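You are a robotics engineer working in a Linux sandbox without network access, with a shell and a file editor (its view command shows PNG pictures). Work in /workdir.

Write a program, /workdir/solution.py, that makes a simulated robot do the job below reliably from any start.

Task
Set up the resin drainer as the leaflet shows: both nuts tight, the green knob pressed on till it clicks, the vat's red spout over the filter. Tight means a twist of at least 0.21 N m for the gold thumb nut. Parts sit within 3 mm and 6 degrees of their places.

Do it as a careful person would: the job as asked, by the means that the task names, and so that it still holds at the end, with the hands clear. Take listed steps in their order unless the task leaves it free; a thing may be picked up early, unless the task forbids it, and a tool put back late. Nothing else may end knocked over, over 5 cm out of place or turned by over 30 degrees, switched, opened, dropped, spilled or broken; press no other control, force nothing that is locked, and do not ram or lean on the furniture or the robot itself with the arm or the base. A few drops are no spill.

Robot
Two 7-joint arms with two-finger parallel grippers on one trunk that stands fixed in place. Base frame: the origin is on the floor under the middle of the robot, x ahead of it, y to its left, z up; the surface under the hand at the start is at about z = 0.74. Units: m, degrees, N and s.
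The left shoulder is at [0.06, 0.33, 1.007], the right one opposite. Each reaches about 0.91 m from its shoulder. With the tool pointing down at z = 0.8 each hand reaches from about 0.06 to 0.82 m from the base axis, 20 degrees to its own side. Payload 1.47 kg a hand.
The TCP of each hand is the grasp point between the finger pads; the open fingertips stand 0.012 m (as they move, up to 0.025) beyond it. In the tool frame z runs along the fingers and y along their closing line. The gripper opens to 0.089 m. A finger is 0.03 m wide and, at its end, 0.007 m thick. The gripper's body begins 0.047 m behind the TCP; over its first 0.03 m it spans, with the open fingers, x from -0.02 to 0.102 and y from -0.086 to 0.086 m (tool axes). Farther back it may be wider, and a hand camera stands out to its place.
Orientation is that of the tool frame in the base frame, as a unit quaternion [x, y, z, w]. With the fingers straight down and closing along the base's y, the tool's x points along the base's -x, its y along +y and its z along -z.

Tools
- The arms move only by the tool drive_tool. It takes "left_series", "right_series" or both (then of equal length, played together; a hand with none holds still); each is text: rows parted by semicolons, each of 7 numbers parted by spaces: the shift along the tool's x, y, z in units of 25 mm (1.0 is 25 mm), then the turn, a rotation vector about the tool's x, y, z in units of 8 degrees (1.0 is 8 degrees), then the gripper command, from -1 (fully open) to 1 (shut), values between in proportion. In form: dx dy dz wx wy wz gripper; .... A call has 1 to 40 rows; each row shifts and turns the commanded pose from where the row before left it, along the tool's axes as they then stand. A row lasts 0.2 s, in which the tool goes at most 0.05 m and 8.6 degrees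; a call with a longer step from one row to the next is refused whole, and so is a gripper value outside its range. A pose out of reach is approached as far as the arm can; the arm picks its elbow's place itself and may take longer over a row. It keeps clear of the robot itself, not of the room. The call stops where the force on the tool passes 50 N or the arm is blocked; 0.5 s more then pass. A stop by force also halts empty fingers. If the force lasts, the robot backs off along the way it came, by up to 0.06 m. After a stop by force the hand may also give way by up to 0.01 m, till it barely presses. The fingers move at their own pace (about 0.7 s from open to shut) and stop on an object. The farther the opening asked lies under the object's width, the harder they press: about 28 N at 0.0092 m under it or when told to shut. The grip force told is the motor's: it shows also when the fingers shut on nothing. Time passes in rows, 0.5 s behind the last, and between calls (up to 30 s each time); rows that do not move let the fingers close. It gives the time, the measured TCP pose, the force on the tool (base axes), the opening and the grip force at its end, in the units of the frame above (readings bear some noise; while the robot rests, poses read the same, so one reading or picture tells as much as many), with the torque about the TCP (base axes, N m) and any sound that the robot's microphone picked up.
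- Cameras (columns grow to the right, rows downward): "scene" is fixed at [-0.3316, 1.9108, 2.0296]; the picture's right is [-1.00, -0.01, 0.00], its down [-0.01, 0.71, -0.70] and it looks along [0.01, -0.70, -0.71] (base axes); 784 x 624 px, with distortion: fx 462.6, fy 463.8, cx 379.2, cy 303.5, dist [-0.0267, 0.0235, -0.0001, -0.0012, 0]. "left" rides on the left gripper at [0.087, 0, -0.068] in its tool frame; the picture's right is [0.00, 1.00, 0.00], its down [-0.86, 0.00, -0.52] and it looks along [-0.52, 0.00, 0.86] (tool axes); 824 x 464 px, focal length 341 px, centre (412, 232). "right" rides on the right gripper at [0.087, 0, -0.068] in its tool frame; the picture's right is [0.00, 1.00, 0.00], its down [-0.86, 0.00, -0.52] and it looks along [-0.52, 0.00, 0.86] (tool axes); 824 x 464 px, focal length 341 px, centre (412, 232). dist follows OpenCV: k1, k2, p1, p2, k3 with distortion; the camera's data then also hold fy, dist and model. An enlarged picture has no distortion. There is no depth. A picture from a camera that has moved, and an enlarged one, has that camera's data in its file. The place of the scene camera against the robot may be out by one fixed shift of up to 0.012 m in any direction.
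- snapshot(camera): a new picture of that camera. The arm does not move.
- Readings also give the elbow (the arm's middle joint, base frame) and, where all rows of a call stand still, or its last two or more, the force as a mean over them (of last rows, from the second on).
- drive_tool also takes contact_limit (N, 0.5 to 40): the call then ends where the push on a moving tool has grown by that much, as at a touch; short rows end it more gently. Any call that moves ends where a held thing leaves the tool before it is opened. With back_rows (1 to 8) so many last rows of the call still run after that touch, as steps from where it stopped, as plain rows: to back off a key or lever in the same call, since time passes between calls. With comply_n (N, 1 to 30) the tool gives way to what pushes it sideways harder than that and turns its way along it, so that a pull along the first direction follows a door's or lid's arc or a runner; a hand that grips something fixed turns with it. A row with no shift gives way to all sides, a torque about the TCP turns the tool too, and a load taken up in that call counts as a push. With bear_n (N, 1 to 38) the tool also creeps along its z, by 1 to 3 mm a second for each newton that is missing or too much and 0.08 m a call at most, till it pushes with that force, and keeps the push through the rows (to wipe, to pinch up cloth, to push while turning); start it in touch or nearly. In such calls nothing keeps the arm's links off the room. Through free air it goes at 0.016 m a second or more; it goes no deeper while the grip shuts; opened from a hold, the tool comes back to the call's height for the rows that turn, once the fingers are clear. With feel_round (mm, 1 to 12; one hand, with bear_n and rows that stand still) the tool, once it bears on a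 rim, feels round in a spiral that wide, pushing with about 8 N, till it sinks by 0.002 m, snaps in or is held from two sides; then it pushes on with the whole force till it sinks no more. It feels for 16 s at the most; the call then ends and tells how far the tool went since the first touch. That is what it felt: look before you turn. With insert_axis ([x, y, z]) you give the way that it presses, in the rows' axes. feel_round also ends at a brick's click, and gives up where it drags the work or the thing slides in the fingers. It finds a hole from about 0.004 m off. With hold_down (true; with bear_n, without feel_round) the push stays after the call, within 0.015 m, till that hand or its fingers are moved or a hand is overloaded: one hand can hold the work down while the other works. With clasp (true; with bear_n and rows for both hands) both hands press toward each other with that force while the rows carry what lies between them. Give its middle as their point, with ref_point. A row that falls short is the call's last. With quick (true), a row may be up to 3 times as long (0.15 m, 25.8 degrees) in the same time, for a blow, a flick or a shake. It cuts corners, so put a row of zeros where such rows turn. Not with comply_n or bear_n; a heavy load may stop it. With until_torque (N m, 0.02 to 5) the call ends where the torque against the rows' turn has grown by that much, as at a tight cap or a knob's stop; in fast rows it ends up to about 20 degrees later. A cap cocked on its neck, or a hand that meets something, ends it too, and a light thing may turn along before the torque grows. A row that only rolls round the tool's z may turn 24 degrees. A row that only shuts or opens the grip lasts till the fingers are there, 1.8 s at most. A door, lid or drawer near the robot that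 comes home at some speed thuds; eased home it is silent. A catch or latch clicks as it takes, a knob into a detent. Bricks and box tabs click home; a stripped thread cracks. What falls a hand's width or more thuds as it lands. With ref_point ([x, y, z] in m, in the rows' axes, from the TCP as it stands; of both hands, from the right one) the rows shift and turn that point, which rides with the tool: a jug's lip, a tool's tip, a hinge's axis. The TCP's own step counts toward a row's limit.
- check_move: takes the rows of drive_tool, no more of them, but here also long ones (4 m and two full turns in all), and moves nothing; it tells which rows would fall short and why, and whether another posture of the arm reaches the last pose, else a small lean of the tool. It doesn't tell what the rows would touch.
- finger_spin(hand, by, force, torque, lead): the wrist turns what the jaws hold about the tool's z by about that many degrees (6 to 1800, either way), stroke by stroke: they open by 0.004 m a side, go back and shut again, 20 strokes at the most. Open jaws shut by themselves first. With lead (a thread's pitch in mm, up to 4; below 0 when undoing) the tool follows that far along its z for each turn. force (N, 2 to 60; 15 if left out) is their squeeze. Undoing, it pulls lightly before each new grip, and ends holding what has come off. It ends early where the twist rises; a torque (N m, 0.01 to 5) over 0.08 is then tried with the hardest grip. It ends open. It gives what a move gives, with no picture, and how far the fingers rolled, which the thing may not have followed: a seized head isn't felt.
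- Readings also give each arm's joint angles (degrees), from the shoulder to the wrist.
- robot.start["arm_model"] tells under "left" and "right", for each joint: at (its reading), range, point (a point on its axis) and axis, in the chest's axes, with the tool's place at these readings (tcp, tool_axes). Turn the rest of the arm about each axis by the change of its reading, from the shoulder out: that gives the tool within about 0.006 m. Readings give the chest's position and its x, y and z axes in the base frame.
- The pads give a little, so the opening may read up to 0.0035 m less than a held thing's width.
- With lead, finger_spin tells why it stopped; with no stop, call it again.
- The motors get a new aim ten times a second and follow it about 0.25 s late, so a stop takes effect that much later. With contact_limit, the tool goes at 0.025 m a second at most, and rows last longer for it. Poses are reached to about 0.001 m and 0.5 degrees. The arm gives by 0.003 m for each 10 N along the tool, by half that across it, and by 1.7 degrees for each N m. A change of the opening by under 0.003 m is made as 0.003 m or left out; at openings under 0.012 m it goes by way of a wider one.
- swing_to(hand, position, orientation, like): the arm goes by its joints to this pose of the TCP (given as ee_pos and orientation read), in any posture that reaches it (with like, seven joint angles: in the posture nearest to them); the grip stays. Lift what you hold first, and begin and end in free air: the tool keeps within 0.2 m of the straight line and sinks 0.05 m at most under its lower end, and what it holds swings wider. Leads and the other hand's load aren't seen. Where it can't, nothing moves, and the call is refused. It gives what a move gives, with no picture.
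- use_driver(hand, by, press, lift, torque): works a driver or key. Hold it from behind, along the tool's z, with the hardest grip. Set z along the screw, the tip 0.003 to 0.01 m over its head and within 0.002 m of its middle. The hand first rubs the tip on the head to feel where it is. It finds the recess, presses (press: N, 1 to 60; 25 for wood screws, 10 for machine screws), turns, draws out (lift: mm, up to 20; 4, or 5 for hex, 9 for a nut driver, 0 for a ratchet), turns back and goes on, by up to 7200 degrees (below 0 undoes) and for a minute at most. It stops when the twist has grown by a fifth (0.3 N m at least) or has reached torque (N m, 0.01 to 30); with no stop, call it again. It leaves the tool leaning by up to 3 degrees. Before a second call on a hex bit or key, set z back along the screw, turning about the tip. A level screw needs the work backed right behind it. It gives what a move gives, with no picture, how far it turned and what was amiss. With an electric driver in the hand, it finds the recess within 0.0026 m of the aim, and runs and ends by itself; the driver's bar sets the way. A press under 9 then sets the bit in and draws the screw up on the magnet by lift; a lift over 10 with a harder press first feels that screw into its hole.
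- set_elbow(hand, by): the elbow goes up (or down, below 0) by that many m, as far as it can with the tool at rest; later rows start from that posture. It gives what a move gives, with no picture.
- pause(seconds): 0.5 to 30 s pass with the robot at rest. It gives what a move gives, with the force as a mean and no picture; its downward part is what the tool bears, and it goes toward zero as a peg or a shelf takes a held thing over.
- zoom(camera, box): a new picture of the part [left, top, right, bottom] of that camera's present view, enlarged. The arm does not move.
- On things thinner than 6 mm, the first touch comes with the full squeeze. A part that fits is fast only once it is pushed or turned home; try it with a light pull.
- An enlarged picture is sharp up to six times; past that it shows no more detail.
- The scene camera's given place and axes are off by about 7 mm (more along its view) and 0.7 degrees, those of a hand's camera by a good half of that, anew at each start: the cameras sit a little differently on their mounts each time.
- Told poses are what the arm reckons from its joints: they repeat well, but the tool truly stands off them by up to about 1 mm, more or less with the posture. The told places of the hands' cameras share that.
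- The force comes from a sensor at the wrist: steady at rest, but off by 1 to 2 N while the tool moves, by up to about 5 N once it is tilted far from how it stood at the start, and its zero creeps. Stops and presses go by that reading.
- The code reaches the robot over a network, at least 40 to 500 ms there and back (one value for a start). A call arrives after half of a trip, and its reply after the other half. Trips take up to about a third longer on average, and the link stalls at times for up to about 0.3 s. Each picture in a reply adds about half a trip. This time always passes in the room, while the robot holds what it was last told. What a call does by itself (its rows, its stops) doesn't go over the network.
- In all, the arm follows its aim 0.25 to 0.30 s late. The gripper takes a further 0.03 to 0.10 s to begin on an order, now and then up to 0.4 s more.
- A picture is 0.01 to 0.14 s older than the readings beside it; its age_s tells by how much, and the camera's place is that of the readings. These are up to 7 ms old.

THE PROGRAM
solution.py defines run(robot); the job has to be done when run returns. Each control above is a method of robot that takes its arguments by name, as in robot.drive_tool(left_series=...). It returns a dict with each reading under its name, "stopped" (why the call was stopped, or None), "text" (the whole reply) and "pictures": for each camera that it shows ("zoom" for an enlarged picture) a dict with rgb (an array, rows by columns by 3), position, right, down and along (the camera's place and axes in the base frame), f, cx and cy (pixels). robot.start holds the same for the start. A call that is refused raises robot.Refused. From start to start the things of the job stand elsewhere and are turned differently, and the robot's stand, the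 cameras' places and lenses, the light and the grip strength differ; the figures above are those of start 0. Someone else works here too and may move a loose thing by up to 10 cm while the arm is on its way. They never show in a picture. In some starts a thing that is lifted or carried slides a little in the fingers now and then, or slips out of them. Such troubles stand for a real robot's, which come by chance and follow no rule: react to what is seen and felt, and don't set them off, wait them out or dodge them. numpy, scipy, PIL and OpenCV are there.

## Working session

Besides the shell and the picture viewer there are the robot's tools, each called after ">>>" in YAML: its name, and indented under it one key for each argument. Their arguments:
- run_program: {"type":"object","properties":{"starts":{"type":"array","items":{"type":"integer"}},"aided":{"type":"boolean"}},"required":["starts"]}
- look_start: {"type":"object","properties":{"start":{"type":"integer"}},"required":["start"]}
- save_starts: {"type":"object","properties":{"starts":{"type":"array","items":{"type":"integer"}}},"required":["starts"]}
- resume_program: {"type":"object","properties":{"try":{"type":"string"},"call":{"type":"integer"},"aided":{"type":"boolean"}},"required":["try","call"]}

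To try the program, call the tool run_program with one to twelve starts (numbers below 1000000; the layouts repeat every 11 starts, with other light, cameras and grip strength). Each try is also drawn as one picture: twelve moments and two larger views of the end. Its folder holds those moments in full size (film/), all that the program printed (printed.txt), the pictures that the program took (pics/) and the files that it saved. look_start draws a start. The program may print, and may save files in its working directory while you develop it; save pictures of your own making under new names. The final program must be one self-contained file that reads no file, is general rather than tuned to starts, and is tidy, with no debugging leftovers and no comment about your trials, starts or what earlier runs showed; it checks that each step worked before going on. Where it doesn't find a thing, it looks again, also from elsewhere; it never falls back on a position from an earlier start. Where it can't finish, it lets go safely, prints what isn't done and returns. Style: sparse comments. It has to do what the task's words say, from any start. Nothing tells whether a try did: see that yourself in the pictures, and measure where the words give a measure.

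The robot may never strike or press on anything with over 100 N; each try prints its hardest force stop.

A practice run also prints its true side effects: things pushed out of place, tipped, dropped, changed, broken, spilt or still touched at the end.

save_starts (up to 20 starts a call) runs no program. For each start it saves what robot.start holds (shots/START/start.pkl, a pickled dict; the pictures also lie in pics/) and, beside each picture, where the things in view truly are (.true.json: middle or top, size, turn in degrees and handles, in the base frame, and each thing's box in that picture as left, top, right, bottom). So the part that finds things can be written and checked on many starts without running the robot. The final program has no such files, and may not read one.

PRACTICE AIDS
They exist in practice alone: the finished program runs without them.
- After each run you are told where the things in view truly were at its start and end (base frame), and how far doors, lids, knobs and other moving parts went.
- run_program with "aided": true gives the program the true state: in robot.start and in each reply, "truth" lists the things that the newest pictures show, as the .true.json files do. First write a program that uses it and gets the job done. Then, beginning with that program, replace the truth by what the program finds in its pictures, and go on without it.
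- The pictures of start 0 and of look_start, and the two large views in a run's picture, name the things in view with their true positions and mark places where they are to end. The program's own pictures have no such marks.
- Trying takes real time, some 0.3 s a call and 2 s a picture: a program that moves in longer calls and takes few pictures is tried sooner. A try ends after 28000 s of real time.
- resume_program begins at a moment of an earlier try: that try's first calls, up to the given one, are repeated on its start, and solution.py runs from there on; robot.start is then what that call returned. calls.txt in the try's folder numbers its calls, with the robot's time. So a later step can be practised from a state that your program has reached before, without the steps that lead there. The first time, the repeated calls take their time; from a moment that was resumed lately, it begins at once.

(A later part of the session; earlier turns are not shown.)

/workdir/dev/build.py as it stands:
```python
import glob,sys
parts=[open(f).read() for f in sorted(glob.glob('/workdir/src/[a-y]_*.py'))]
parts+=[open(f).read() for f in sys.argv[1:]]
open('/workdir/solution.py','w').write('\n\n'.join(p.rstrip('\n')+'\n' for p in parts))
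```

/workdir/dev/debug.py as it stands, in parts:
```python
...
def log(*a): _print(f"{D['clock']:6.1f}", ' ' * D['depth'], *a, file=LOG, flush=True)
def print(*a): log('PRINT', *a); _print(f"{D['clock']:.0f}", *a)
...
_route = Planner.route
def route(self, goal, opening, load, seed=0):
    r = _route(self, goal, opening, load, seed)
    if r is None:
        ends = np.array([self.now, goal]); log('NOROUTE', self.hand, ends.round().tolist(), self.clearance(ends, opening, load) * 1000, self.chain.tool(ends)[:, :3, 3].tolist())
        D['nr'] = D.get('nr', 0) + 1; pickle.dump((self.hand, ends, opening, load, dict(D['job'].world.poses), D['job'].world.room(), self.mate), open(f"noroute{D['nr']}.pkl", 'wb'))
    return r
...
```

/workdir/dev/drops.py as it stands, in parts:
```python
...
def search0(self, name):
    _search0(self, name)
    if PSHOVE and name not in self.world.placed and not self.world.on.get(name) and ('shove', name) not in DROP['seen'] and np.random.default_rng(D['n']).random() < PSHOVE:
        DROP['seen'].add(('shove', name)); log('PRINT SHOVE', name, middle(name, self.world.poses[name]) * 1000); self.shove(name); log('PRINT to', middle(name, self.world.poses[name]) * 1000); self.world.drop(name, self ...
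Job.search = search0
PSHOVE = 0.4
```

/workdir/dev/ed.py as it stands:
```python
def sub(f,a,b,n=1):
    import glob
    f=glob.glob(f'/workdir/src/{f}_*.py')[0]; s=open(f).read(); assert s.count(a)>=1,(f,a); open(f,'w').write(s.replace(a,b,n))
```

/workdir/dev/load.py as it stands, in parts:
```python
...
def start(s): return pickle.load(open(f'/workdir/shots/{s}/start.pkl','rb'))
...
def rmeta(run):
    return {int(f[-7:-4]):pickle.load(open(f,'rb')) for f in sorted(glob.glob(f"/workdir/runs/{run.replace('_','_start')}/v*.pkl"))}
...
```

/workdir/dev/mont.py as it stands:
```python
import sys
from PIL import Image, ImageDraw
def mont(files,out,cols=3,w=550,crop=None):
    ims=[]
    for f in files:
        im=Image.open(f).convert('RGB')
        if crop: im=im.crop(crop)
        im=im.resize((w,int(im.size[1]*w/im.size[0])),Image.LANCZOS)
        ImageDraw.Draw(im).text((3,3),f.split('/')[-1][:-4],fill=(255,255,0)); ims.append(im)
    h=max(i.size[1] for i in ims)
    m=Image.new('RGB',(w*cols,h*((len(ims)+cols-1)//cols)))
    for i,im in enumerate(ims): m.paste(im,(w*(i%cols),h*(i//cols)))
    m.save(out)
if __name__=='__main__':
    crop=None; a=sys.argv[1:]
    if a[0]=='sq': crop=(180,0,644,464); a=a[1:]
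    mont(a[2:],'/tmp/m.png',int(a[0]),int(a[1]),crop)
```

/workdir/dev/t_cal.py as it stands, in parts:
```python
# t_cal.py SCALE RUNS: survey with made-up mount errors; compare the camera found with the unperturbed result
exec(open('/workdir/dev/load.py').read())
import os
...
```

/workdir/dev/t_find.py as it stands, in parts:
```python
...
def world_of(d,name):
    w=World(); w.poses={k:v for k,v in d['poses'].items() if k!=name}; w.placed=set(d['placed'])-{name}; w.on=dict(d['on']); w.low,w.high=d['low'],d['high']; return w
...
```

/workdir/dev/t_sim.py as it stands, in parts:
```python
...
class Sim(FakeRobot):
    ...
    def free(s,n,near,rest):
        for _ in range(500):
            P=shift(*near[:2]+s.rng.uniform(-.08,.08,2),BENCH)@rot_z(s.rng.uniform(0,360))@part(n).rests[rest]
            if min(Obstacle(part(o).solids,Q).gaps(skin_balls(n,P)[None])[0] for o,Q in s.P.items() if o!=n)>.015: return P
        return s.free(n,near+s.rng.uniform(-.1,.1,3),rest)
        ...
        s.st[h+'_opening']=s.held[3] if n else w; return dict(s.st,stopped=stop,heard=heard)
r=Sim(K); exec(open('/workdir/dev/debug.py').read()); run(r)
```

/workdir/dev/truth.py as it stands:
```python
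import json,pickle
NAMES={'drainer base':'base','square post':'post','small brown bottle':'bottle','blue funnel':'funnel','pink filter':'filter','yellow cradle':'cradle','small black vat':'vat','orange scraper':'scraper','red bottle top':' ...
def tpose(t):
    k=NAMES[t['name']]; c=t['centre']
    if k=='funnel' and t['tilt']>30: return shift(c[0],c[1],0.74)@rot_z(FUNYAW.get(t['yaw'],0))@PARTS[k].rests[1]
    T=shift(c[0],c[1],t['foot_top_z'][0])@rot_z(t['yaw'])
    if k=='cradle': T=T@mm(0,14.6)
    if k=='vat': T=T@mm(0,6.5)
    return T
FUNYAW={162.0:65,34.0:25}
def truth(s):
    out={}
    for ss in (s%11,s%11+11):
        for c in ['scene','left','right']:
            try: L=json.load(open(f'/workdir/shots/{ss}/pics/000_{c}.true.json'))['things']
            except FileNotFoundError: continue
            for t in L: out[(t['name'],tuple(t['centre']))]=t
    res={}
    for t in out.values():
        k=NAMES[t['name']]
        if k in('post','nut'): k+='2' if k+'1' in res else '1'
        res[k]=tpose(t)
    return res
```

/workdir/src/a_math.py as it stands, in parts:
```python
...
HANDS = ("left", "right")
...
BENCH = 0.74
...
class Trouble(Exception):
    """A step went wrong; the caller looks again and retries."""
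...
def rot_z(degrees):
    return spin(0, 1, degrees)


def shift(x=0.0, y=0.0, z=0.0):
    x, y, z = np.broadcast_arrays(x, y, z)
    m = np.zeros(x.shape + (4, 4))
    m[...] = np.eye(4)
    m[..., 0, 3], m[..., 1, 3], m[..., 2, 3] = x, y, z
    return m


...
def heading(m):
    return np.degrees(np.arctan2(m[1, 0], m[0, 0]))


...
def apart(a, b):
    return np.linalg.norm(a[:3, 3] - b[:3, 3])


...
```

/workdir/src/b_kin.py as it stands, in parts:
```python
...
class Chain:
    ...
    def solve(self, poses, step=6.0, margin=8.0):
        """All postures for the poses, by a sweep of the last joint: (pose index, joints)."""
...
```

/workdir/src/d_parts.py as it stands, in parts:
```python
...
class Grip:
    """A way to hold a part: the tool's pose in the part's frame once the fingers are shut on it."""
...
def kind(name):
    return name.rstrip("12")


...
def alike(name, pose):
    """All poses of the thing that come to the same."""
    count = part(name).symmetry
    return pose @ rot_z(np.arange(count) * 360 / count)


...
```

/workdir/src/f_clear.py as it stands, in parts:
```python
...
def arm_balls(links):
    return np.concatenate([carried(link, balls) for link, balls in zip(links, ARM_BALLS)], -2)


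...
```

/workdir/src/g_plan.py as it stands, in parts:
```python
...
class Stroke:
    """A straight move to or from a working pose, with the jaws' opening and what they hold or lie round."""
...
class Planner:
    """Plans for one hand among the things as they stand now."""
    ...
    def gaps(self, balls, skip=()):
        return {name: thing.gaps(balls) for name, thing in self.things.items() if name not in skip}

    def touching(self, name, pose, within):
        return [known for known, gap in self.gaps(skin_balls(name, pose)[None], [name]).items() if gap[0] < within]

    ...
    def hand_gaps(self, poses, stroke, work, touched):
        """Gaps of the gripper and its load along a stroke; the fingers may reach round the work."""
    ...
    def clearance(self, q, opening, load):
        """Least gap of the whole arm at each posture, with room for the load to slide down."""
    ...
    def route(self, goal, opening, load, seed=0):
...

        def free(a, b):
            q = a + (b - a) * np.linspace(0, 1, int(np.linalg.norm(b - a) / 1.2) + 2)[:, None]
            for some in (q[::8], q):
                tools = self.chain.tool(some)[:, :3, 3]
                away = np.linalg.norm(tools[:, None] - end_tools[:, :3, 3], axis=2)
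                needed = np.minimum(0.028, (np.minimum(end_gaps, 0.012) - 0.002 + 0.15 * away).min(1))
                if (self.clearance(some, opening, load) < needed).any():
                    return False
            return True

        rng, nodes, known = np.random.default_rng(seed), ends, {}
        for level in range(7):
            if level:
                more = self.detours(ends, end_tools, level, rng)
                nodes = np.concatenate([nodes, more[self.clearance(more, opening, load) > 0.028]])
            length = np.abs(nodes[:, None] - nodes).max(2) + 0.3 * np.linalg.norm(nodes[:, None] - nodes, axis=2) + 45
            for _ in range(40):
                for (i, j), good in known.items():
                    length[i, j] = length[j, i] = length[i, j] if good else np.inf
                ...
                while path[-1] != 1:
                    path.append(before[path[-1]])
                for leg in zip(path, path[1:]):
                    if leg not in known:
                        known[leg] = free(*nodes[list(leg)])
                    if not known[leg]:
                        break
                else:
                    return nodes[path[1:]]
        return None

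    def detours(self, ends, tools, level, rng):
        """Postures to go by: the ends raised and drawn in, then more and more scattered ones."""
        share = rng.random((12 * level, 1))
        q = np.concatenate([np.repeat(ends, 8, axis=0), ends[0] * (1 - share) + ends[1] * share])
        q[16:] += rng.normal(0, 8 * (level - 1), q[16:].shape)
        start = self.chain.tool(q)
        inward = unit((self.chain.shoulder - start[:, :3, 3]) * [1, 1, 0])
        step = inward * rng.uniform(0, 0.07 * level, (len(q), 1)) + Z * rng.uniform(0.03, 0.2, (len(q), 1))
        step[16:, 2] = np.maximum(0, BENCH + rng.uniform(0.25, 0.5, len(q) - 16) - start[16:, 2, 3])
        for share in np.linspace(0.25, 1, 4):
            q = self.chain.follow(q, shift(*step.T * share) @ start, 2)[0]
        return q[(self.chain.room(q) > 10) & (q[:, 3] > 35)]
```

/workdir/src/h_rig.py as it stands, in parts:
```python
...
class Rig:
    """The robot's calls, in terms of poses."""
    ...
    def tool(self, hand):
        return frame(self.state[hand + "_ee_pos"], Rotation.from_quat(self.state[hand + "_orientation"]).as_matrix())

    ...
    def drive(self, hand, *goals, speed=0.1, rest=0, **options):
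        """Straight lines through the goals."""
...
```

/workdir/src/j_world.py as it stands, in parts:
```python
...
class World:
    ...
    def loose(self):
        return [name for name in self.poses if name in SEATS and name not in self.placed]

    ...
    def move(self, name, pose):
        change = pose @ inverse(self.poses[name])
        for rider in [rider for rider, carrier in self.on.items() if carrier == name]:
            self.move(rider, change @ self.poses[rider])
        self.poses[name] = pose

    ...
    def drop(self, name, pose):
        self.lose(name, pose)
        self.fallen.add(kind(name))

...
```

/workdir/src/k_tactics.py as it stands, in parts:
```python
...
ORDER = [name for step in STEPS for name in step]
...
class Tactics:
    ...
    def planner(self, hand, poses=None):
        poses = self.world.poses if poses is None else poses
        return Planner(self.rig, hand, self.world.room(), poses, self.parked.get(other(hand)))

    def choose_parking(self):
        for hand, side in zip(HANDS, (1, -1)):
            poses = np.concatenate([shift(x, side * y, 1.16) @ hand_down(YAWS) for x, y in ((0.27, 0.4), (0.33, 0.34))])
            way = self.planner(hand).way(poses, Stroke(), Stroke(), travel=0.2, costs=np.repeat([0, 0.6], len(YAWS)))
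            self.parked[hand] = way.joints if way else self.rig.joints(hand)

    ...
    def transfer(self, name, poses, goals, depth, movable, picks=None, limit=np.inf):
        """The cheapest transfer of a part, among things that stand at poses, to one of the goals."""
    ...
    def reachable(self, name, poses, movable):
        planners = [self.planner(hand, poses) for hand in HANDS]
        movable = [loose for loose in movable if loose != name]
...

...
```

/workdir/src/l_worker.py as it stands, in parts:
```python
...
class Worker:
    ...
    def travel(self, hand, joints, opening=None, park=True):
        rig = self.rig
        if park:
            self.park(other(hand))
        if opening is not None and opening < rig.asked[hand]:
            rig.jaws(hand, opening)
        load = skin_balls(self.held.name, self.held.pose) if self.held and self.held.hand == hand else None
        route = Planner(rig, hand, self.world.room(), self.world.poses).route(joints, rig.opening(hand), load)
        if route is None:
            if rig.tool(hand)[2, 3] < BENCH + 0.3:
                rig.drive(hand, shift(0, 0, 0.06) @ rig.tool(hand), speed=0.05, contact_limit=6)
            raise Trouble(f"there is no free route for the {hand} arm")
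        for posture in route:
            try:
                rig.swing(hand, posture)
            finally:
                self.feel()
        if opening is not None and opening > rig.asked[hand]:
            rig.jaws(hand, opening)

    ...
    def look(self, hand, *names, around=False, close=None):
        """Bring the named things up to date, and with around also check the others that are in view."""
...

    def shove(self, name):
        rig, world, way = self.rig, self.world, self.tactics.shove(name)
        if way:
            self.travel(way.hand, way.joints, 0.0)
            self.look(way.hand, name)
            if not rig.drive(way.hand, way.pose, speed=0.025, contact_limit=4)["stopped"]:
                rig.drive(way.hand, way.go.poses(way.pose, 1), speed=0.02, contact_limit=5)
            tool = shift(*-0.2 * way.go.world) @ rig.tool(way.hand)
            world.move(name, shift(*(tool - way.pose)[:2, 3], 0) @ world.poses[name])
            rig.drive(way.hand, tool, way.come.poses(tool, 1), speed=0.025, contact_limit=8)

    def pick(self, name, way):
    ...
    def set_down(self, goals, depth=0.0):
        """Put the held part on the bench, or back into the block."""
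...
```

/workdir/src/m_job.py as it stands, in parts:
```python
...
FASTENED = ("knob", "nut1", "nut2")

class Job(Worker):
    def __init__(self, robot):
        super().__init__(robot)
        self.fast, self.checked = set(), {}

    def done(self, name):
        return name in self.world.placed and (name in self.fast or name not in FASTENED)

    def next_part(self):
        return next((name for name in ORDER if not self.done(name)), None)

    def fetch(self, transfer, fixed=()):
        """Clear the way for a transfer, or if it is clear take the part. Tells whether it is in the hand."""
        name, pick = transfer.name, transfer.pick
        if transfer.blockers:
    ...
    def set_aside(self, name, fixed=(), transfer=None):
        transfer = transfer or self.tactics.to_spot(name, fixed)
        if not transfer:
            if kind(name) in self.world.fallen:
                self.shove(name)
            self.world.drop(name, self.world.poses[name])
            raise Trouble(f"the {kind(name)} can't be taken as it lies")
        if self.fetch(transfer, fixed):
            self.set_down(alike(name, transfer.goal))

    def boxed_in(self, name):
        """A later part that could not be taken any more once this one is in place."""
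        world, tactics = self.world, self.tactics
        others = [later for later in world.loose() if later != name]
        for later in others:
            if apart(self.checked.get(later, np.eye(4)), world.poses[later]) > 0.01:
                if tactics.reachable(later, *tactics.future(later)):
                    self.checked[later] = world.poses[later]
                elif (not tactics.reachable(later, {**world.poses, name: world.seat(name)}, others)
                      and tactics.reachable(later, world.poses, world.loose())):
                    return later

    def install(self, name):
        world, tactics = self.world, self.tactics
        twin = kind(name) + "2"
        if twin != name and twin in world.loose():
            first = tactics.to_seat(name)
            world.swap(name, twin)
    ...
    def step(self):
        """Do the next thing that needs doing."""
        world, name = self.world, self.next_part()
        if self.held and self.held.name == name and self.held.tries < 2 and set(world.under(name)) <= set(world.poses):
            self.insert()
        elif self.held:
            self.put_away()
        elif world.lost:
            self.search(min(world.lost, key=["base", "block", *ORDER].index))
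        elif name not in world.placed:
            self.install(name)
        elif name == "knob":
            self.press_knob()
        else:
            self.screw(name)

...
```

```bash
cd /workdir && cat > /tmp/e.py <<'E'
exec(open('/workdir/dev/ed.py').read())
sub('g','''    def route(self, goal, opening, load, seed=0):''','''    def route(self, goal, opening, load):''')
sub('g','''        def free(a, b):
''','''        def free(a, b, ample=0.028):
''')
sub('g','''needed = np.minimum(0.028, (np.minimum(end_gaps, 0.012) - 0.002 + 0.15 * away).min(1))''','''needed = np.minimum(ample, (np.minimum(end_gaps, 0.012) - 0.002 + 5.4 * ample * away).min(1))''')
sub('g','np.random.default_rng(seed), ends, {}','np.random.default_rng(0), ends, {}')
sub('g','''                    return nodes[path[1:]]
        return None
''','''                    return nodes[path[1:]]
        for ample in (0.028, 0.014):
            path = self.wander(ends, functools.partial(free, ample=ample), rng)
            if path:
                return path
        return None

    def wander(self, ends, free, rng):
        """A route out of a narrow place: a tree of free moves grows from each end till the two meet."""
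        trees = [[[end]] for end in ends]

        def grow(tree, aim):
            branch = min(tree, key=lambda path: np.abs(path[-1] - aim).sum())
            for step in np.linspace(branch[-1], aim, int(np.linalg.norm(aim - branch[-1]) / 12) + 2)[1:]:
                if self.chain.room(step) < 6 or step[3] < 29 or not free(branch[-1], step):
                    break
                branch = branch + [step]
                tree.append(branch)
            return branch

        for count in range(700):
            side = int(len(trees[0]) > len(trees[1])) if count % 4 else count // 4 % 2
            mine = grow(trees[side], trees[side][rng.integers(len(trees[side]))][-1] + rng.normal(0, 20, 7))
            theirs = grow(trees[1 - side], mine[-1]) if len(mine) > 1 else None
            if theirs and np.allclose(mine[-1], theirs[-1]):
                path, short = (mine + theirs[-2::-1])[::1 - 2 * side], []
                while len(path) > 1:
                    path = path[next(k for k in range(len(path) - 1, 0, -1) if k == 1 or free(path[0], path[k])):]
                    short.append(path[0])
                return short
''')
sub('l','''        if route is None:
            if rig.tool(hand)[2, 3] < BENCH + 0.3:
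                rig.drive(hand, shift(0, 0, 0.06) @ rig.tool(hand), speed=0.05, contact_limit=6)
''','''        if route is None:
            if rig.tool(hand)[2, 3] < BENCH + 0.15:
                rig.drive(hand, shift(0, 0, 0.06) @ rig.tool(hand), speed=0.05, contact_limit=6)
''')
import re
s=open('/workdir/dev/debug.py').read().replace('def route(self, goal, opening, load, seed=0):','def route(self, goal, opening, load):').replace('load, seed)','load)')
s+='''
_wander = Planner.wander
def wander(self, *a):
    t = time.process_time(); r = _wander(self, *a); log('PRINT wander', self.hand, r and len(r), round(time.process_time() - t)); return r
Planner.wander = wander
'''
open('/workdir/dev/debug.py','w').write(s)
E
python3 /tmp/e.py; cat > dev/t_route.py <<'E'
exec(open('/workdir/dev/load.py').read())
class R: pass
r=R(); r.start=start(0); rig=Rig(r); seen=set()
_w=Planner.wander; N=[0]
def w(s,*a): N[0]+=1; return _w(s,*a)
Planner.wander=w
for f in sys.argv[1:]:
    hand,ends,opening,load,poses,room,mate=pickle.load(open(f,'rb')); key=(f.split('/')[1],tuple(ends[0].round()),tuple(ends[1,:6].round()//20))
    if key in seen: continue
    seen.add(key); p=Planner(rig,hand,room,poses); p.now,p.mate=ends[0],mate; t=time.process_time(); N[0]=0
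    q=p.route(ends[1],opening,load)
    print(f[5:].replace('start','').replace('noroute',''),hand[0],(p.clearance(ends,opening,load)*1000).round(),None if q is None else (len(q),int(np.abs(np.diff(np.vstack([ends[0],q]),axis=0)).max(1).sum())),'tries',N[0],f'{time.process_time()-t:.0f}s',flush=True)
E
export OMP_NUM_THREADS=1; python3 dev/t_route.py runs/031_start6[023]/noroute*.pkl > /tmp/a.txt & python3 dev/t_route.py runs/02[5-9]*/noroute*.pkl runs/031_start59/noroute[12].pkl > /tmp/b.txt; wait; cat /tmp/a.txt /tmp/b.txt
```

```text
031_60/1.pkl r [19. 13.] (2, 155) tries 1 2s
031_60/2.pkl l [21. 14.] (3, 109) tries 1 2s
031_62/1.pkl r [38. 40.] (3, 145) tries 1 2s
031_62/2.pkl r [38. 40.] (3, 154) tries 1 2s
031_62/3.pkl r [38. 40.] (2, 156) tries 1 2s
031_63/1.pkl r [ 8. 13.] (5, 160) tries 1 2s
031_63/10.pkl l [-10.  38.] (3, 123) tries 1 0s
031_63/2.pkl l [21. 38.] (2, 131) tries 1 1s
031_63/3.pkl l [ 9. 38.] (4, 145) tries 1 1s
031_63/4.pkl l [-4. 38.] (2, 121) tries 1 0s
025_26/1.pkl r [38. 40.] (3, 151) tries 1 7s
026_27/1.pkl r [38. 40.] (3, 139) tries 1 2s
026_34/1.pkl l [-10.  13.] (3, 110) tries 2 3s
026_34/10.pkl l [-10.  13.] None tries 2 6s
026_35/1.pkl r [38. 40.] (2, 122) tries 1 1s
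026_35/2.pkl r [38. 40.] (2, 152) tries 1 2s
026_35/3.pkl r [38. 40.] (4, 193) tries 1 2s
026_35/4.pkl r [38. 34.] (3, 178) tries 1 3s
026_36/1.pkl r [38. 40.] (3, 132) tries 1 2s
027_38/1.pkl l [23. 12.] (3, 110) tries 1 1s
028_43/1.pkl l [11. 13.] (3, 113) tries 1 1s
028_43/2.pkl r [38. 40.] (2, 194) tries 1 4s
028_43/3.pkl r [38. 40.] (2, 182) tries 1 5s
028_43/4.pkl r [38. 33.] (2, 226) tries 1 3s
028_44/1.pkl r [38. 40.] (2, 142) tries 1 1s
028_44/2.pkl r [38. 40.] (3, 128) tries 1 4s
028_44/3.pkl r [38. 40.] (2, 122) tries 1 1s
028_44/4.pkl r [38. 34.] (2, 175) tries 1 2s
029_49/1.pkl l [21. 13.] (3, 73) tries 1 2s
029_58/1.pkl r [38. 40.] (2, 131) tries 1 2s
031_59/1.pkl r [38. 40.] (2, 156) tries 1 3s
031_59/2.pkl r [38. 40.] (2, 144) tries 1 4s
```

```bash
cd /workdir && python3 dev/lg.py 031_64 80 185 | cut -c1-170; ls runs/031_start64/v*search.jpg | head -8; ls runs/031_start62/v29[6-9]*.jpg runs/031_start62/v30[0-3]*.jpg; python3 dev/mont.py 2 824 $(ls runs/031_start64/v*search.jpg | sed -n '4,5p') $(ls runs/031_start62/v30[0-3]*.jpg | head -2)
```

```text
 81.2 PRINT DROP scraper [517. 2. 907.]
 82.2 #53 drive l 1 p [ 523.4 12.9 1016.5] F [-0.1 0.2 -0.2] w 38.7 0.2 HEARD thud
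 88.0 PRINT the scraper has slipped out of the fingers; trying again
 88.0 > search ==== scraper
 99.7 < find scraper 0.96 [ 0.65 -0.06 0.75] on None ASKEW [0.06 0.08 0.24 1.05 1.04] T[-0.4 0.6 0.7] tilt 90.3/90 yaw -0.2 [2s]
 110.2 < find scraper 0.97 [ 0.65 -0.06 0.75] on None ASKEW [0.11 0.1 0.27 1.06 1.05] T[-0.9 1. 0.6] tilt 90.3/90 yaw -0.1 [2s]
 110.2 PRINT SHOVE scraper [648.1 -55.02 750.64]
 110.2 PRINT to [648.1 -55.02 750.64]
 110.2 > search ==== scraper
 117.4 < find scraper 1.06 [ 0.65 -0.06 0.75] on None ASKEW [0.08 0.11 0.54 1.14 1.14] T[-0.8 0.6 -0.1] tilt 90.9/90 yaw -2.0 [3s]
 132.1 < find scraper 0.95 [ 0.65 -0.06 0.75] on None ASKEW [0.09 0.09 0.22 1.05 1.03] T[-1.4 0.9 0.1] tilt 90.0/90 yaw 0.5 [3s]
 132.1 PRINT the scraper can't be taken as it lies; trying again
 132.1 > search ==== scraper
 142.1 < find scraper 1.06 [ 0.65 -0.06 0.75] on None ASKEW [0.09 0.11 0.5 1.13 1.14] T[-0.6 0.4 0. ] tilt 90.8/90 yaw -1.8 [2s]
 156.1 < find scraper 0.98 [ 0.65 -0.06 0.75] on None ASKEW [0.09 0.1 0.32 1.06 1.06] T[-0.7 0.5 0.8] tilt 89.9/90 yaw 0.8 [2s]
 156.1 PRINT the scraper can't be taken as it lies; trying again
 156.1 > search ==== scraper
 165.6 < find scraper 1.06 [ 0.65 -0.06 0.75] on None ASKEW [0.07 0.13 0.47 1.14 1.14] T[-0.8 0.6 0.2] tilt 90.7/90 yaw -1.5 [2s]
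 179.8 < find scraper 0.97 [ 0.65 -0.06 0.75] on None ASKEW [0.09 0.09 0.22 1.05 1.05] T[-0.6 0.6 1. ] tilt 90.0/90 yaw 0.6 [2s]
 179.8 PRINT the scraper can't be taken as it lies; trying again
 179.8 > search ==== scraper
runs/031_start64/v023_search.jpg
runs/031_start64/v024_search.jpg
runs/031_start64/v025_search.jpg
runs/031_start64/v026_search.jpg
runs/031_start64/v027_search.jpg
runs/031_start64/v028_search.jpg
runs/031_start64/v029_search.jpg
runs/031_start64/v030_search.jpg
runs/031_start62/v296_look.jpg
runs/031_start62/v297_search.jpg
runs/031_start62/v298_search.jpg
runs/031_start62/v299_search.jpg
runs/031_start62/v300_search.jpg
runs/031_start62/v301_search.jpg
runs/031_start62/v302_search.jpg
runs/031_start62/v303_search.jpg
```

View /tmp/m.png

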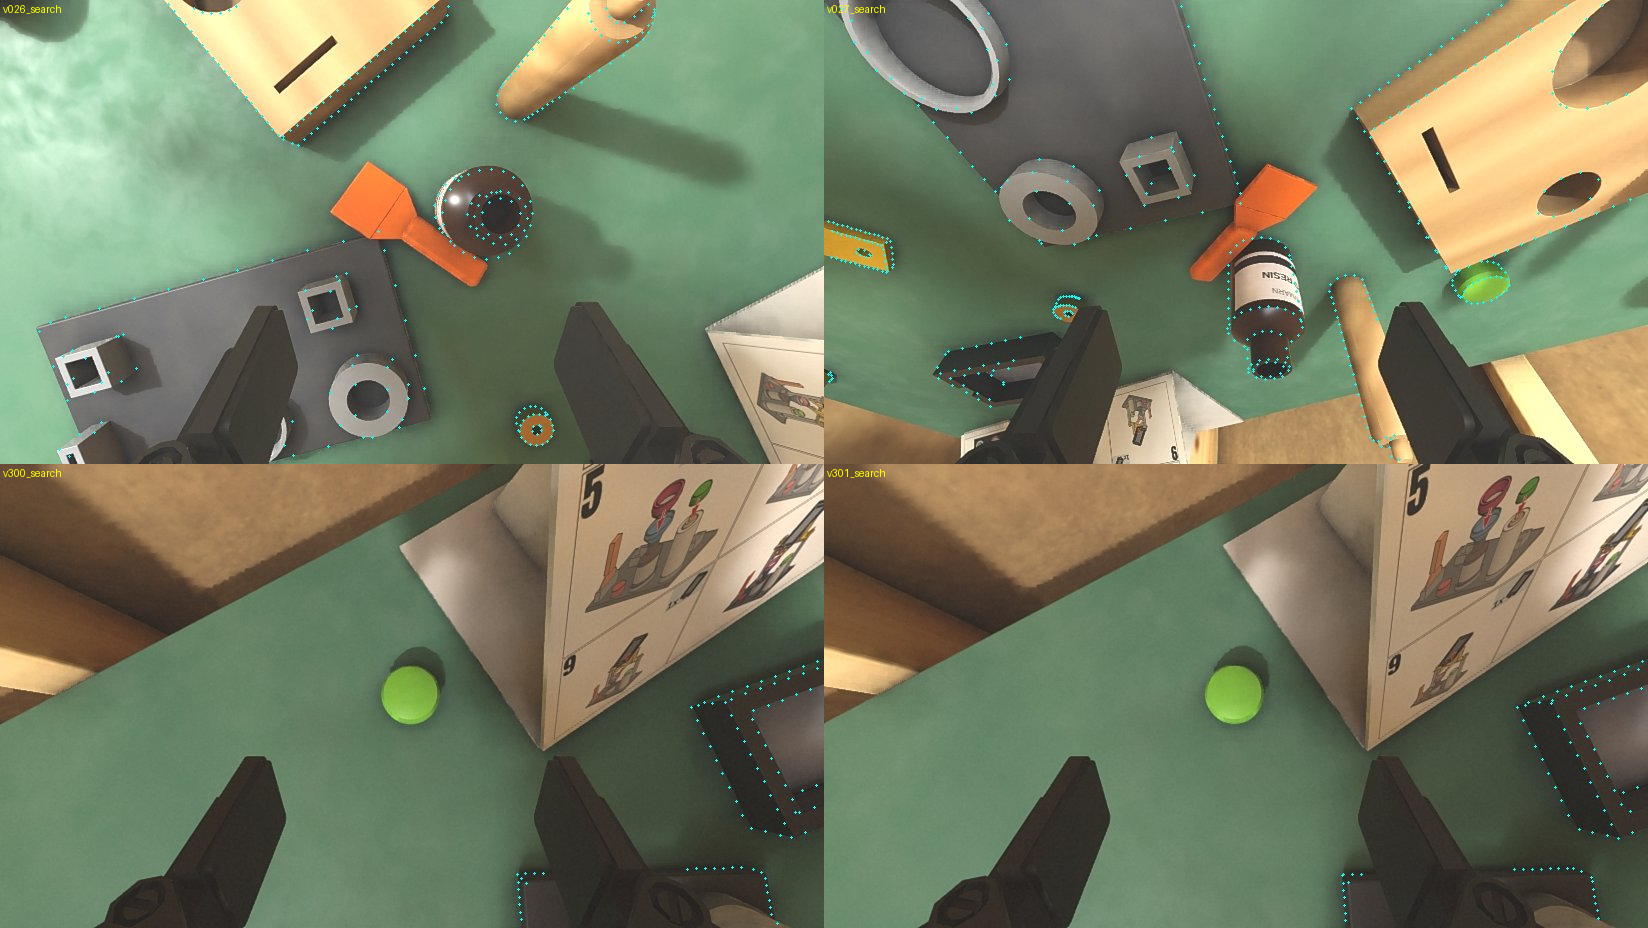

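```bash
cd /workdir && cat > /tmp/k62.py <<'E'
exec(open('/workdir/dev/t_find.py').read().split("if __name__")[0])
M=rmeta('031_62'); w=world_of(M[300],'knob'); w.poses['knob']=shift(.871,-.051,.74)
class R: pass
r=R(); r.start=start(0); rig=Rig(r); T=Tactics(rig,w); T.choose_parking()
np.set_printoptions(precision=3)
print(w.poses['leaflet'][:3,3],heading(w.poses['leaflet']),rig.chain['left'].low,rig.chain['left'].high)
c=rig.chain['left']; q=np.random.default_rng(0).uniform(c.low+8,c.high-8,(400000,7)); q[:,3]=np.random.uniform(20,40,len(q)); d=np.linalg.norm(c.tool(q)[:,:3,3]-c.shoulder,axis=1); print(d.max(),q[d.argmax()])
for hand in HANDS:
    P=T.planner(hand)
    for tilt in (45,-45,55,-55,65,-65,75,-75):
      for beyond in (3,-3):
        g=Grip(42,2,tilt,beyond=beyond); poses=w.poses['knob']@rot_z(np.arange(0,360,5.))@g.pose
        k,q=P.chain.solve(poses,step=4,margin=4)
        if not len(k): continue
        links=P.chain.links(q); st=Stroke(back=0.05,opening=g.wide,around=g); hg=P.hand_gaps(poses,st,'knob',())
        ag=P.gaps(arm_balls(links)); tot={n:np.minimum(hg[n][k],ag[n]) for n in ag}; m=np.min(list(tot.values()),axis=0); b=m.argmax()
        print(hand,tilt,beyond,len(k),round(m[b]*1000),{n:round(v[b]*1000) for n,v in tot.items() if v[b]<0.004},k[b]*5,q[b].round())
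print(T.shove('knob'))
E
OMP_NUM_THREADS=1 python3 /tmp/k62.py; grep -a "is not where it was" runs/02[4-9]*/printed.txt runs/03*/printed.txt | wc -l; grep -a GONE runs/02[4-9]*/log.txt runs/03*/log.txt | cut -c6-90 | head -50
```

```text
[ 0.889 -0.319  0.74 ] -86.81089211962718 [-175. -116. -175.   -3. -175.  -95. -175.] [175. 118. 175. 181. 175. 178. 175.]
0.906961708499526 [  64.093   60.802   38.911   23.453   -0.476    3.543 -161.013]
left 65 -3 64 -49 {'room': -49} 320 [ 39. 107. -98.  28. 164.  32. 111.]
left -65 -3 64 3 {'room': 3} 140 [ 39. 107. -98.  28. 164.  32. -69.]
left 75 -3 75 -40 {'block': -1, 'room': -40} 315 [  35.  112. -114.   27. -162.   34.   95.]
left -75 -3 75 -18 {'block': -1, 'room': -18} 135 [  35.  112. -114.   27. -162.   34.  -85.]
right 45 3 342 -30 {'leaflet': -7, 'base': 2, 'funnel': -12, 'spindle': -24, 'roll': -30, 'filter': -23, 'room': -2} 350 [  22.   82.    3.   33.  -48.   34. -115.]
right 45 -3 395 -28 {'leaflet': -4, 'base': 1, 'funnel': -16, 'spindle': -24, 'roll': -28, 'filter': -25, 'room': -2} 350 [   5.   93.   76.   37. -123.   56. -111.]
right -45 3 385 -30 {'leaflet': -7, 'funnel': -12, 'spindle': -24, 'roll': -30, 'filter': -23, 'room': 4} 170 [ 22.  82.   3.  33. -48.  34.  65.]
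right -45 -3 443 -28 {'leaflet': -4, 'funnel': -16, 'spindle': -24, 'roll': -28, 'filter': -25, 'room': 4} 170 [   5.   93.   76.   37. -123.   56.   69.]
right 55 3 676 -35 {'leaflet': 3, 'funnel': -23, 'spindle': -21, 'roll': -30, 'filter': -35, 'room': -26} 345 [ 26.  81.  -4.  38. -64.  33. -91.]
right 55 -3 772 -30 {'funnel': -18, 'spindle': -18, 'roll': -27, 'filter': -30, 'room': -26} 345 [ 21.  79.  11.  40. -81.  38. -87.]
right -55 3 727 -35 {'leaflet': 3, 'funnel': -23, 'spindle': -21, 'roll': -30, 'filter': -35, 'room': 3} 165 [ 26.  81.  -4.  38. -64.  33.  89.]
right -55 -3 819 -30 {'funnel': -18, 'spindle': -18, 'roll': -27, 'filter': -30, 'room': 3} 165 [ 21.  79.  11.  40. -81.  38.  93.]
right 65 3 1376 -49 {'leaflet': -19, 'base': -31, 'bottle': 2, 'funnel': -20, 'spindle': -46, 'roll': -45, 'filter': -18, 'room': -49} 5 [ 31.  80. -34.  43. -99.   1. -43.]
right 65 -3 1638 -49 {'leaflet': -19, 'base': -31, 'bottle': -2, 'funnel': -25, 'spindle': -45, 'roll': -44, 'filter': -23, 'room': -49} 5 [  30.   77.  -27.   46. -110.    4.  -39.]
right -65 3 1420 -39 {'leaflet': -39, 'cradle': -13, 'base': -25, 'vat': -37, 'spindle': -26, 'roll': -38, 'room': -14} 210 [ -13.  113.   95.   48. -130.   15.   21.]
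right -65 -3 1638 -36 {'leaflet': -35, 'cradle': 2, 'base': -18, 'vat': -35, 'spindle': -23, 'roll': -36, 'room': -10} 210 [ 165. -109.  -93.   49. -129.   12.   29.]
right 75 3 1227 -40 {'leaflet': -37, 'base': -3, 'spindle': -22, 'roll': -35, 'room': -40} 30 [ -3. 102.  91.  28. 126.  -7. -43.]
right 75 -3 1357 -40 {'leaflet': -37, 'base': -4, 'spindle': -24, 'roll': -37, 'room': -40} 30 [ -6. 103.  88.  29. 147.  -6. -63.]
right -75 3 1219 -39 {'leaflet': -39, 'base': -3, 'spindle': -22, 'roll': -35, 'room': -18} 210 [ -3. 102.  91.  28. 126.  -7. 137.]
right -75 -3 1345 -39 {'leaflet': -39, 'base': -4, 'spindle': -24, 'roll': -37, 'room': -18} 210 [ -6. 103.  88.  29. 147.  -6. 117.]
None
55
024_start12/log.txt: 377.8     GONE v53 cap tint 0.00 0.00 55
024_start14/log.txt: 112.5     GONE v26 bottle tint 0.00 1.00 19
024_start16/log.txt: 183.6     GONE v44 cap tint 0.08 0.00 31
024_start16/log.txt: 437.7     GONE v106 cap tint 0.08 0.00 52
024_start16/log.txt: 807.2     GONE v166 cap tint 0.01 0.01 48
024_start17/log.txt: 407.1     GONE v92 cap tint 0.06 0.00 52
024_start21/log.txt: 100.0     GONE v22 knob tint 0.09 0.11 39
025_start22/log.txt: 281.3     GONE v62 roll tint 0.00 1.00 24
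025_start23/log.txt:  54.1     GONE v11 funnel tint 0.00 0.81 52
025_start25/log.txt: 576.0     GONE v130 nut2 tint 0.00 1.00 39
025_start26/log.txt: 386.8     GONE v94 filter tint 0.05 0.00 15
025_start26/log.txt: 401.5     GONE v97 knob tint 0.00 1.00 50
025_start32/log.txt: 404.0     GONE v105 nut1 tint 0.00 1.00 63
026_start36/log.txt:1760.8     GONE v316 nut2 tint 0.00 0.99 39
027_start40/log.txt: 281.3      GONE v61 cradle tint 0.09 0.66 27
028_start43/log.txt: 879.6      GONE v163 nut2 tint 0.00 1.00 63
028_start43/log.txt:2179.7      GONE v280 filter tint 0.00 0.08 48
028_start43/log.txt:2179.7      GONE v280 knob tint 0.00 0.27 60
028_start43/log.txt:2905.4   GONE v402 knob tint 0.00 0.50 49
028_start45/log.txt: 265.2     GONE v51 bottle tint 0.28 0.66 18
028_start46/log.txt: 572.1      GONE v114 scraper tint 0.08 0.92 63
029_start50/log.txt:  52.1     GONE v11 cap tint 0.00 0.98 59
030_start53/log.txt: 404.6     GONE v81 funnel tint 0.04 0.01 49
031_start59/log.txt:2672.6      GONE v495 nut2 tint 0.00 0.98 66
031_start59/log.txt:3042.8      GONE v573 nut2 tint 0.22 0.69 33
031_start60/log.txt: 234.0     GONE v37 bottle tint 0.00 1.00 18
031_start62/log.txt: 922.5     GONE v178 cap tint 0.05 0.00 21
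031_start62/log.txt:1538.2     GONE v296 knob tint 0.00 1.00 36
031_start63/log.txt:  52.7     GONE v10 cap tint 0.00 0.99 27
```

```bash
cd /workdir && cat > /tmp/e.py <<'E'
exec(open('/workdir/dev/ed.py').read())
sub('l','''    def shove(self, name):
        rig, world, way = self.rig, self.world, self.tactics.shove(name)
        if way:
            self.travel(way.hand, way.joints, 0.0)
            self.look(way.hand, name)
            if not rig.drive(way.hand, way.pose, speed=0.025, contact_limit=4)["stopped"]:
                rig.drive(way.hand, way.go.poses(way.pose, 1), speed=0.02, contact_limit=5)
            tool = shift(*-0.2 * way.go.world) @ rig.tool(way.hand)
            world.move(name, shift(*(tool - way.pose)[:2, 3], 0) @ world.poses[name])
            rig.drive(way.hand, tool, way.come.poses(tool, 1), speed=0.025, contact_limit=8)
''','''    def shove(self, name, way):
        rig, world = self.rig, self.world
        self.travel(way.hand, way.joints, 0.0)
        self.look(way.hand, name)
        if not rig.drive(way.hand, way.pose, speed=0.025, contact_limit=4)["stopped"]:
            rig.drive(way.hand, way.go.poses(way.pose, 1), speed=0.02, contact_limit=5)
        tool = shift(*-0.2 * way.go.world) @ rig.tool(way.hand)
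        world.move(name, shift(*(tool - way.pose)[:2, 3], 0) @ world.poses[name])
        rig.drive(way.hand, tool, way.come.poses(tool, 1), speed=0.025, contact_limit=8)
''')
sub('m','''            if kind(name) in self.world.fallen:
                self.shove(name)
            self.world.drop(name, self.world.poses[name])
            raise Trouble(f"the {kind(name)} can't be taken as it lies")
        if self.fetch(transfer, fixed):
            self.set_down(alike(name, transfer.goal))
''','''            if kind(name) in self.world.fallen:
                self.make_room(name, fixed)
            self.world.drop(name, self.world.poses[name])
            raise Trouble(f"the {kind(name)} can't be taken as it lies")
        if self.fetch(transfer, fixed):
            self.stranded.discard(name)
            self.set_down(alike(name, transfer.goal))

    def make_room(self, name, fixed):
        """For a part that can't be gripped: push it, or clear what is beside it, or undo the last step."""
        world, tactics = self.world, self.tactics
        way = tactics.shove(name)
        beside = set(tactics.planner("left").touching(name, world.poses[name], 0.035)) & set(world.loose()) - set(fixed)
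        built = [known for known in ORDER[::-1] if known in world.placed]
        built = list(itertools.takewhile(lambda known: known not in self.fast, built))
        unbuilt = {known: pose for known, pose in world.poses.items() if known not in built}
        if way:
            self.shove(name, way)
        elif beside:
            self.set_aside(min(beside, key=ORDER.index), (*fixed, name))
        elif built and name in unbuilt and tactics.reachable(name, unbuilt, world.loose()):
            self.stranded.add(name)
            self.set_aside(built[0], (*fixed, name))
''')
sub('m','''class Job(Worker):
    def __init__(self, robot):
        super().__init__(robot)
        self.fast, self.checked = set(), {}
''','''class Job(Worker):
    """fast: what has clicked or is tight. stranded: parts for whose sake the drainer is being taken apart."""

    def __init__(self, robot):
        super().__init__(robot)
        self.fast, self.stranded, self.checked = set(), set(), {}
''')
sub('m','''        elif name not in world.placed:
            self.install(name)
''','''        elif self.stranded:
            self.set_aside(min(self.stranded))
        elif name not in world.placed:
            self.install(name)
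''')
s=open('/workdir/dev/drops.py').read().replace("self.shove(name); log(","way = self.tactics.shove(name); way and self.shove(name, way); log(").replace('PSHOVE = 0.4','PSHOVE = 0.0')
open('/workdir/dev/drops.py','w').write(s)
E
python3 /tmp/e.py
cat > dev/mkresume.py <<'E'
# mkresume.py RUN VIEW lostname: dev/resume.py gives the program the state of that moment in place of the survey
exec(open('/workdir/dev/load.py').read())
import base64
run,k=sys.argv[1],int(sys.argv[2]); M=rmeta(run); d=M[k]
lens={e['hand']:(e['mount'],e['green']) for e in M.values()}
f=f'/tmp/ref_{run}.pkl'
import os
if os.path.exists(f): lens={h:(pickle.load(open(f,'rb'))[h],lens[h][1]) for h in lens}
S=dict(poses={a:b.tolist() for a,b in d['poses'].items()},placed=sorted(d['placed']),on=d['on'],low=d['low'].tolist(),high=d['high'].tolist(),lens={h:(a.tolist(),b.tolist()) for h,(a,b) in lens.items()},lost={n:np.array(eval(p)).tolist() for n,p in (a.split('=') for a in sys.argv[3:])},model={k:start(0)[k] for k in ('arm_model','chest position','chest axes')})
open('/workdir/dev/resume.py','w').write(f'S = {S!r}\n'+'''
_init = Rig.__init__
def init(self, robot):
    for k, v in S['model'].items(): robot.start.setdefault(k, v)
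    _init(self, robot)
Rig.__init__ = init
def survey(self):
    w = self.world; D['job'] = self; w.poses = {a: np.array(b) for a, b in S['poses'].items()}; w.placed = set(S['placed']); w.on = S['on']; w.low, w.high = np.array(S['low']), np.array(S['high'])
    for h, (a, b) in S['lens'].items(): self.rig.lens[h].mount, self.rig.lens[h].green = np.array(a), np.array(b, 'f4')
    for n, p in S['lost'].items(): w.drop(n, shift(*p))
    self.fast = {n for n in FASTENED if n in w.placed}; self.tactics.choose_parking()
Job.survey = survey
''')
print('call',d['call'])
E
python3 dev/mkresume.py 031_62 297 "knob=[.87,-.05,.74]"; python3 dev/build.py dev/debug.py dev/resume.py; python3 -c "import solution"; grep -a -A3 "#9[0-9][0-9] " runs/031_start62/log.txt | grep -a -B2 -A2 "search ==== knob" | head -8 | cut -c1-150; head -3 runs/031_start62/calls.txt
```

```text
call 893
1 2.3 s swing_to
2 3.3 s drive_tool
3 3.5 s snapshot
```

>>> resume_program:
  try: "031_start62"
  call: 893
  aided: true

```text
start 62: the program ran to its end; ended at 2453 s after 576 calls; force stops 0; side effects: none; picture: runs/032_start62/film.png
truly, at the start (base frame, m): drainer base middle [0.566, -0.056, 0.761], turned -28.0 degrees; square post middle [0.561, 0.359, 0.837], turned -88.0 degrees; square post middle [0.564, 0.294, 0.837], turned -88.0 degrees; small brown bottle middle [0.843, 0.414, 0.79], turned 58.0 degrees; blue funnel middle [0.39, 0.286, 0.759], turned 34.0 degrees; pink filter middle [0.676, 0.449, 0.759], turned -72.0 degrees; yellow cradle middle [0.426, -0.337, 0.769], turned -158.0 degrees; small black vat middle [0.7, -0.292, 0.754], turned -12.0 degrees; orange scraper middle [0.494, 0.168, 0.808], turned -88.0 degrees; red bottle top middle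 [0.682, 0.368, 0.749], turned -71.0 degrees; wooden spindle middle [0.927, 0.329, 0.812], turned 158.0 degrees; short paper roll middle [0.734, 0.18, 0.795], turned 133.0 degrees; gold thumb nut middle [0.597, -0.549, 0.747], turned 103.0 degrees; gold thumb nut middle [0.676, -0.471, 0.747], turned -102.0 degrees; leaflet middle [0.894, -0.318, 0.873], turned -87.0 degrees
truly, at the end (base frame, m): drainer base middle [0.566, -0.056, 0.761], turned -28.0 degrees; square post middle [0.665, -0.064, 0.846], turned -30.0 degrees; square post middle [0.504, 0.023, 0.846], turned -120.0 degrees; small brown bottle middle [0.547, -0.091, 0.804], turned 72.0 degrees; blue funnel middle [0.547, -0.09, 0.863], turned -102.0 degrees; pink filter middle [0.546, -0.09, 0.883], turned -176.0 degrees; yellow cradle middle [0.578, -0.034, 0.945], turned -28.0 degrees; small black vat middle [0.581, -0.028, 0.966], turned -28.0 degrees; orange scraper middle [0.442, -0.034, 0.816], turned -28.0 degrees; red bottle top middle [0.482, -0.073, 0.763], turned -129.0 degrees; wooden spindle middle [0.635, -0.138, 0.825], turned 3.0 degrees; short paper roll middle [0.635, -0.138, 0.825], turned -88.0 degrees; gold thumb nut middle [0.665, -0.064, 0.932], turned 157.0 degrees; gold thumb nut middle [0.504, 0.023, 0.931], turned -83.0 degrees; green knob middle [0.635, -0.138, 0.896], turned 73.0 degrees
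1588 the knob can't be taken as it lies; trying again
1643 the knob can't be taken as it lies; trying again
1686 the knob can't be taken as it lies; trying again
1736 the knob can't be taken as it lies; trying again
2453 The drainer is set up.
```

```bash
cd /workdir && python3 dev/lg.py 032_62 1540 1900 | grep -a "fetch\|PRINT" | cut -c1-120; python3 dev/mkresume.py 031_64 26 "scraper=[.65,-.055,.74]"; python3 dev/build.py dev/debug.py dev/resume.py; python3 -c "import solution"
```

```text
1557.9 > fetch filter l g0(0) 0.8+0.4=2.4 to [ 0.33 -0.18]
1588.5 PRINT the knob can't be taken as it lies; trying again
1603.9 > fetch roll r g0(0) 0.5+0.3=1.5 to [0.31 0.1 ]
1642.8 PRINT the knob can't be taken as it lies; trying again
1657.0 > fetch funnel r g0(0) 0.3+0.4=1.4 to [0.31 0.26]
1686.2 PRINT the knob can't be taken as it lies; trying again
1698.7 > fetch spindle l g2(-15) 1.1+0.7=3.7 to [0.31 0.44]
1736.2 PRINT the knob can't be taken as it lies; trying again
1750.9 > fetch knob r g16(-55) 5.7+0.4=7.5 to [ 0.57 -0.44]
1779.4 > fetch spindle l g1(15) 1.0+0.8=1.8 to [ 0.63 -0.14]
1813.0 > fetch funnel r g2(-15) 1.1+0.3=1.4 to [ 0.55 -0.09]
1851.7 > fetch roll r g0(0) 0.7+0.3=1.1 to [ 0.63 -0.14]
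1887.1 > fetch filter r g0(0) 0.9+0.8=1.7 to [ 0.55 -0.09]
call 66
```

>>> resume_program:
  try: "031_start64"
  call: 66
  aided: true

```text
start 64: the program ran to its end; ended at 899 s after 532 calls; force stops 0; side effects: none; picture: runs/033_start64/film.png
truly, at the start (base frame, m): drainer base middle [0.467, -0.081, 0.761], turned -15.0 degrees; square post middle [0.69, 0.281, 0.837], turned -81.0 degrees; square post middle [0.699, 0.217, 0.837], turned -81.0 degrees; small brown bottle middle [0.693, -0.062, 0.79], turned -166.0 degrees; blue funnel middle [0.728, 0.358, 0.767], turned -107.0 degrees; pink filter middle [0.478, 0.262, 0.759], turned -49.0 degrees; yellow cradle middle [0.427, -0.365, 0.769], turned -148.0 degrees; small black vat middle [0.702, -0.391, 0.754], turned -14.0 degrees; orange scraper middle [0.644, 0.084, 0.808], turned -81.0 degrees; red bottle top middle [0.495, 0.132, 0.749], turned 94.0 degrees; wooden spindle middle [0.769, -0.007, 0.812], turned -22.0 degrees; short paper roll middle [0.831, 0.334, 0.795], turned -174.0 degrees; gold thumb nut middle [0.651, -0.245, 0.747], turned -28.0 degrees; gold thumb nut middle [0.589, -0.616, 0.747], turned 64.0 degrees; green knob middle [0.818, 0.101, 0.749], turned 89.0 degrees; wooden parts block middle [0.659, 0.185, 0.757], turned -81.0 degrees
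truly, at the end (base frame, m): drainer base middle [0.467, -0.081, 0.761], turned -15.0 degrees; square post middle [0.389, -0.018, 0.845], turned -107.0 degrees; square post middle [0.566, -0.066, 0.845], turned -107.0 degrees; small brown bottle middle [0.457, -0.12, 0.804], turned -77.0 degrees; blue funnel middle [0.457, -0.12, 0.863], turned 178.0 degrees; pink filter middle [0.457, -0.12, 0.883], turned -124.0 degrees; yellow cradle middle [0.475, -0.055, 0.945], turned -15.0 degrees; small black vat middle [0.476, -0.049, 0.965], turned -15.0 degrees; orange scraper middle [0.343, -0.088, 0.816], turned -15.0 degrees; red bottle top middle [0.389, -0.118, 0.763], turned 79.0 degrees; wooden spindle middle [0.553, -0.146, 0.825], turned -67.0 degrees; short paper roll middle [0.554, -0.146, 0.825], turned 125.0 degrees; gold thumb nut middle [0.389, -0.018, 0.931], turned -22.0 degrees; gold thumb nut middle [0.566, -0.066, 0.931], turned 101.0 degrees; green knob middle [0.553, -0.146, 0.896], turned 60.0 degrees
160 the scraper can't be taken as it lies; trying again
200 the scraper can't be taken as it lies; trying again
899 The drainer is set up.
```

```bash
cd /workdir && python3 dev/lg.py 031_63 915 1200 | cut -c1-165 | awk '!/lower/ || (n++%4==0)' | head -48
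```

```text
 918.9 PRINT there is no free route for the right arm; trying again
 923.8 held v177 post2 [58 71] d[ 1.8 0.3 -0.7] 1.6deg T[ 0.6 -0.4 0.8] tilt 1.7/0 yaw -0.1
 932.1 held v180 post2 [40 45] d[-0.1 -0.1 -1.6] 2.3deg T[ 0.3 -1.4 2. ] tilt 2.7/1 yaw 0.3
 937.4 held v182 post2 [47 54] d[0.2 0. 1.7] 2.4deg T[0.1 0.4 1.6] tilt 2.7/2 yaw -0.3
 947.8 < lower height 23.8 off [0.8 0. ]
 959.1 < lower height 23.9 off [0.7 0.2]
 966.9 held v184 post2 [58 61] d[-0.4 0.1 -1.7] 2.3deg T[-0.1 -0.9 1.7] tilt 2.3/1 yaw 0.1
 969.9 held v185 post2 [46 54] SLID d[-1.3 -0.4 2.2] 0.3deg T[-0.1 1.5 0.4] tilt 0.1/1 yaw -0.0
 977.1 < lower height 22.3 off [ 0.6 -0.6]
 988.5 < lower height 22.2 off [-0.2 -1.2]
1006.6 < lower height 23.3 off [ 0.4 -0.4]
1018.1 < lower height 23.4 off [ 0.1 -0.2]
1037.2 < lower height 23.2 off [-0.2 0.4]
1048.1 held v193 post2 [55 64] SLID d[-1.3 0.1 2.7] 0.2deg T[0. 1.2 0.3] tilt 0.2/2 yaw -0.0
1055.7 < lower height 22.6 off [-0. 0.1]
1067.3 < lower height 22.3 off [1. 2.]
1085.9 < lower height 22.6 off [ 1. -0.8]
1098.3 < lower height 21.3 off [ 0.2 -0.8]
1103.6 PRINT the post does not go into its place; trying again
1123.7 > search ==== post2
1142.8 < find post2 1.03 [0.41 0.12 0.83] on None [0.28 0.31 1.03 1.03 1.02] T[ 1.6 -0. 0.5] yaw -2.5 [4s]
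1160.3 < find post2 0.98 [0.41 0.12 0.83] on None [0.58 0.3 0.98 1.03 1.01] T[1.4 0. 0.5] yaw -0.6 [4s]
1160.3 PRINT SHOVE post2 [409.44 120.05 831.5 ]
1182.5 PRINT to [433.61 163.23 831.5 ]
1182.5 > search ==== post2
1191.7 < find post2 0.99 [0.41 0.23 0.75] on None [0.04 0.32 0.29 1.02 1.01] T[ 0.1 0.7 -0.3] tilt 90.0/90 yaw 0.2 [4s]
```

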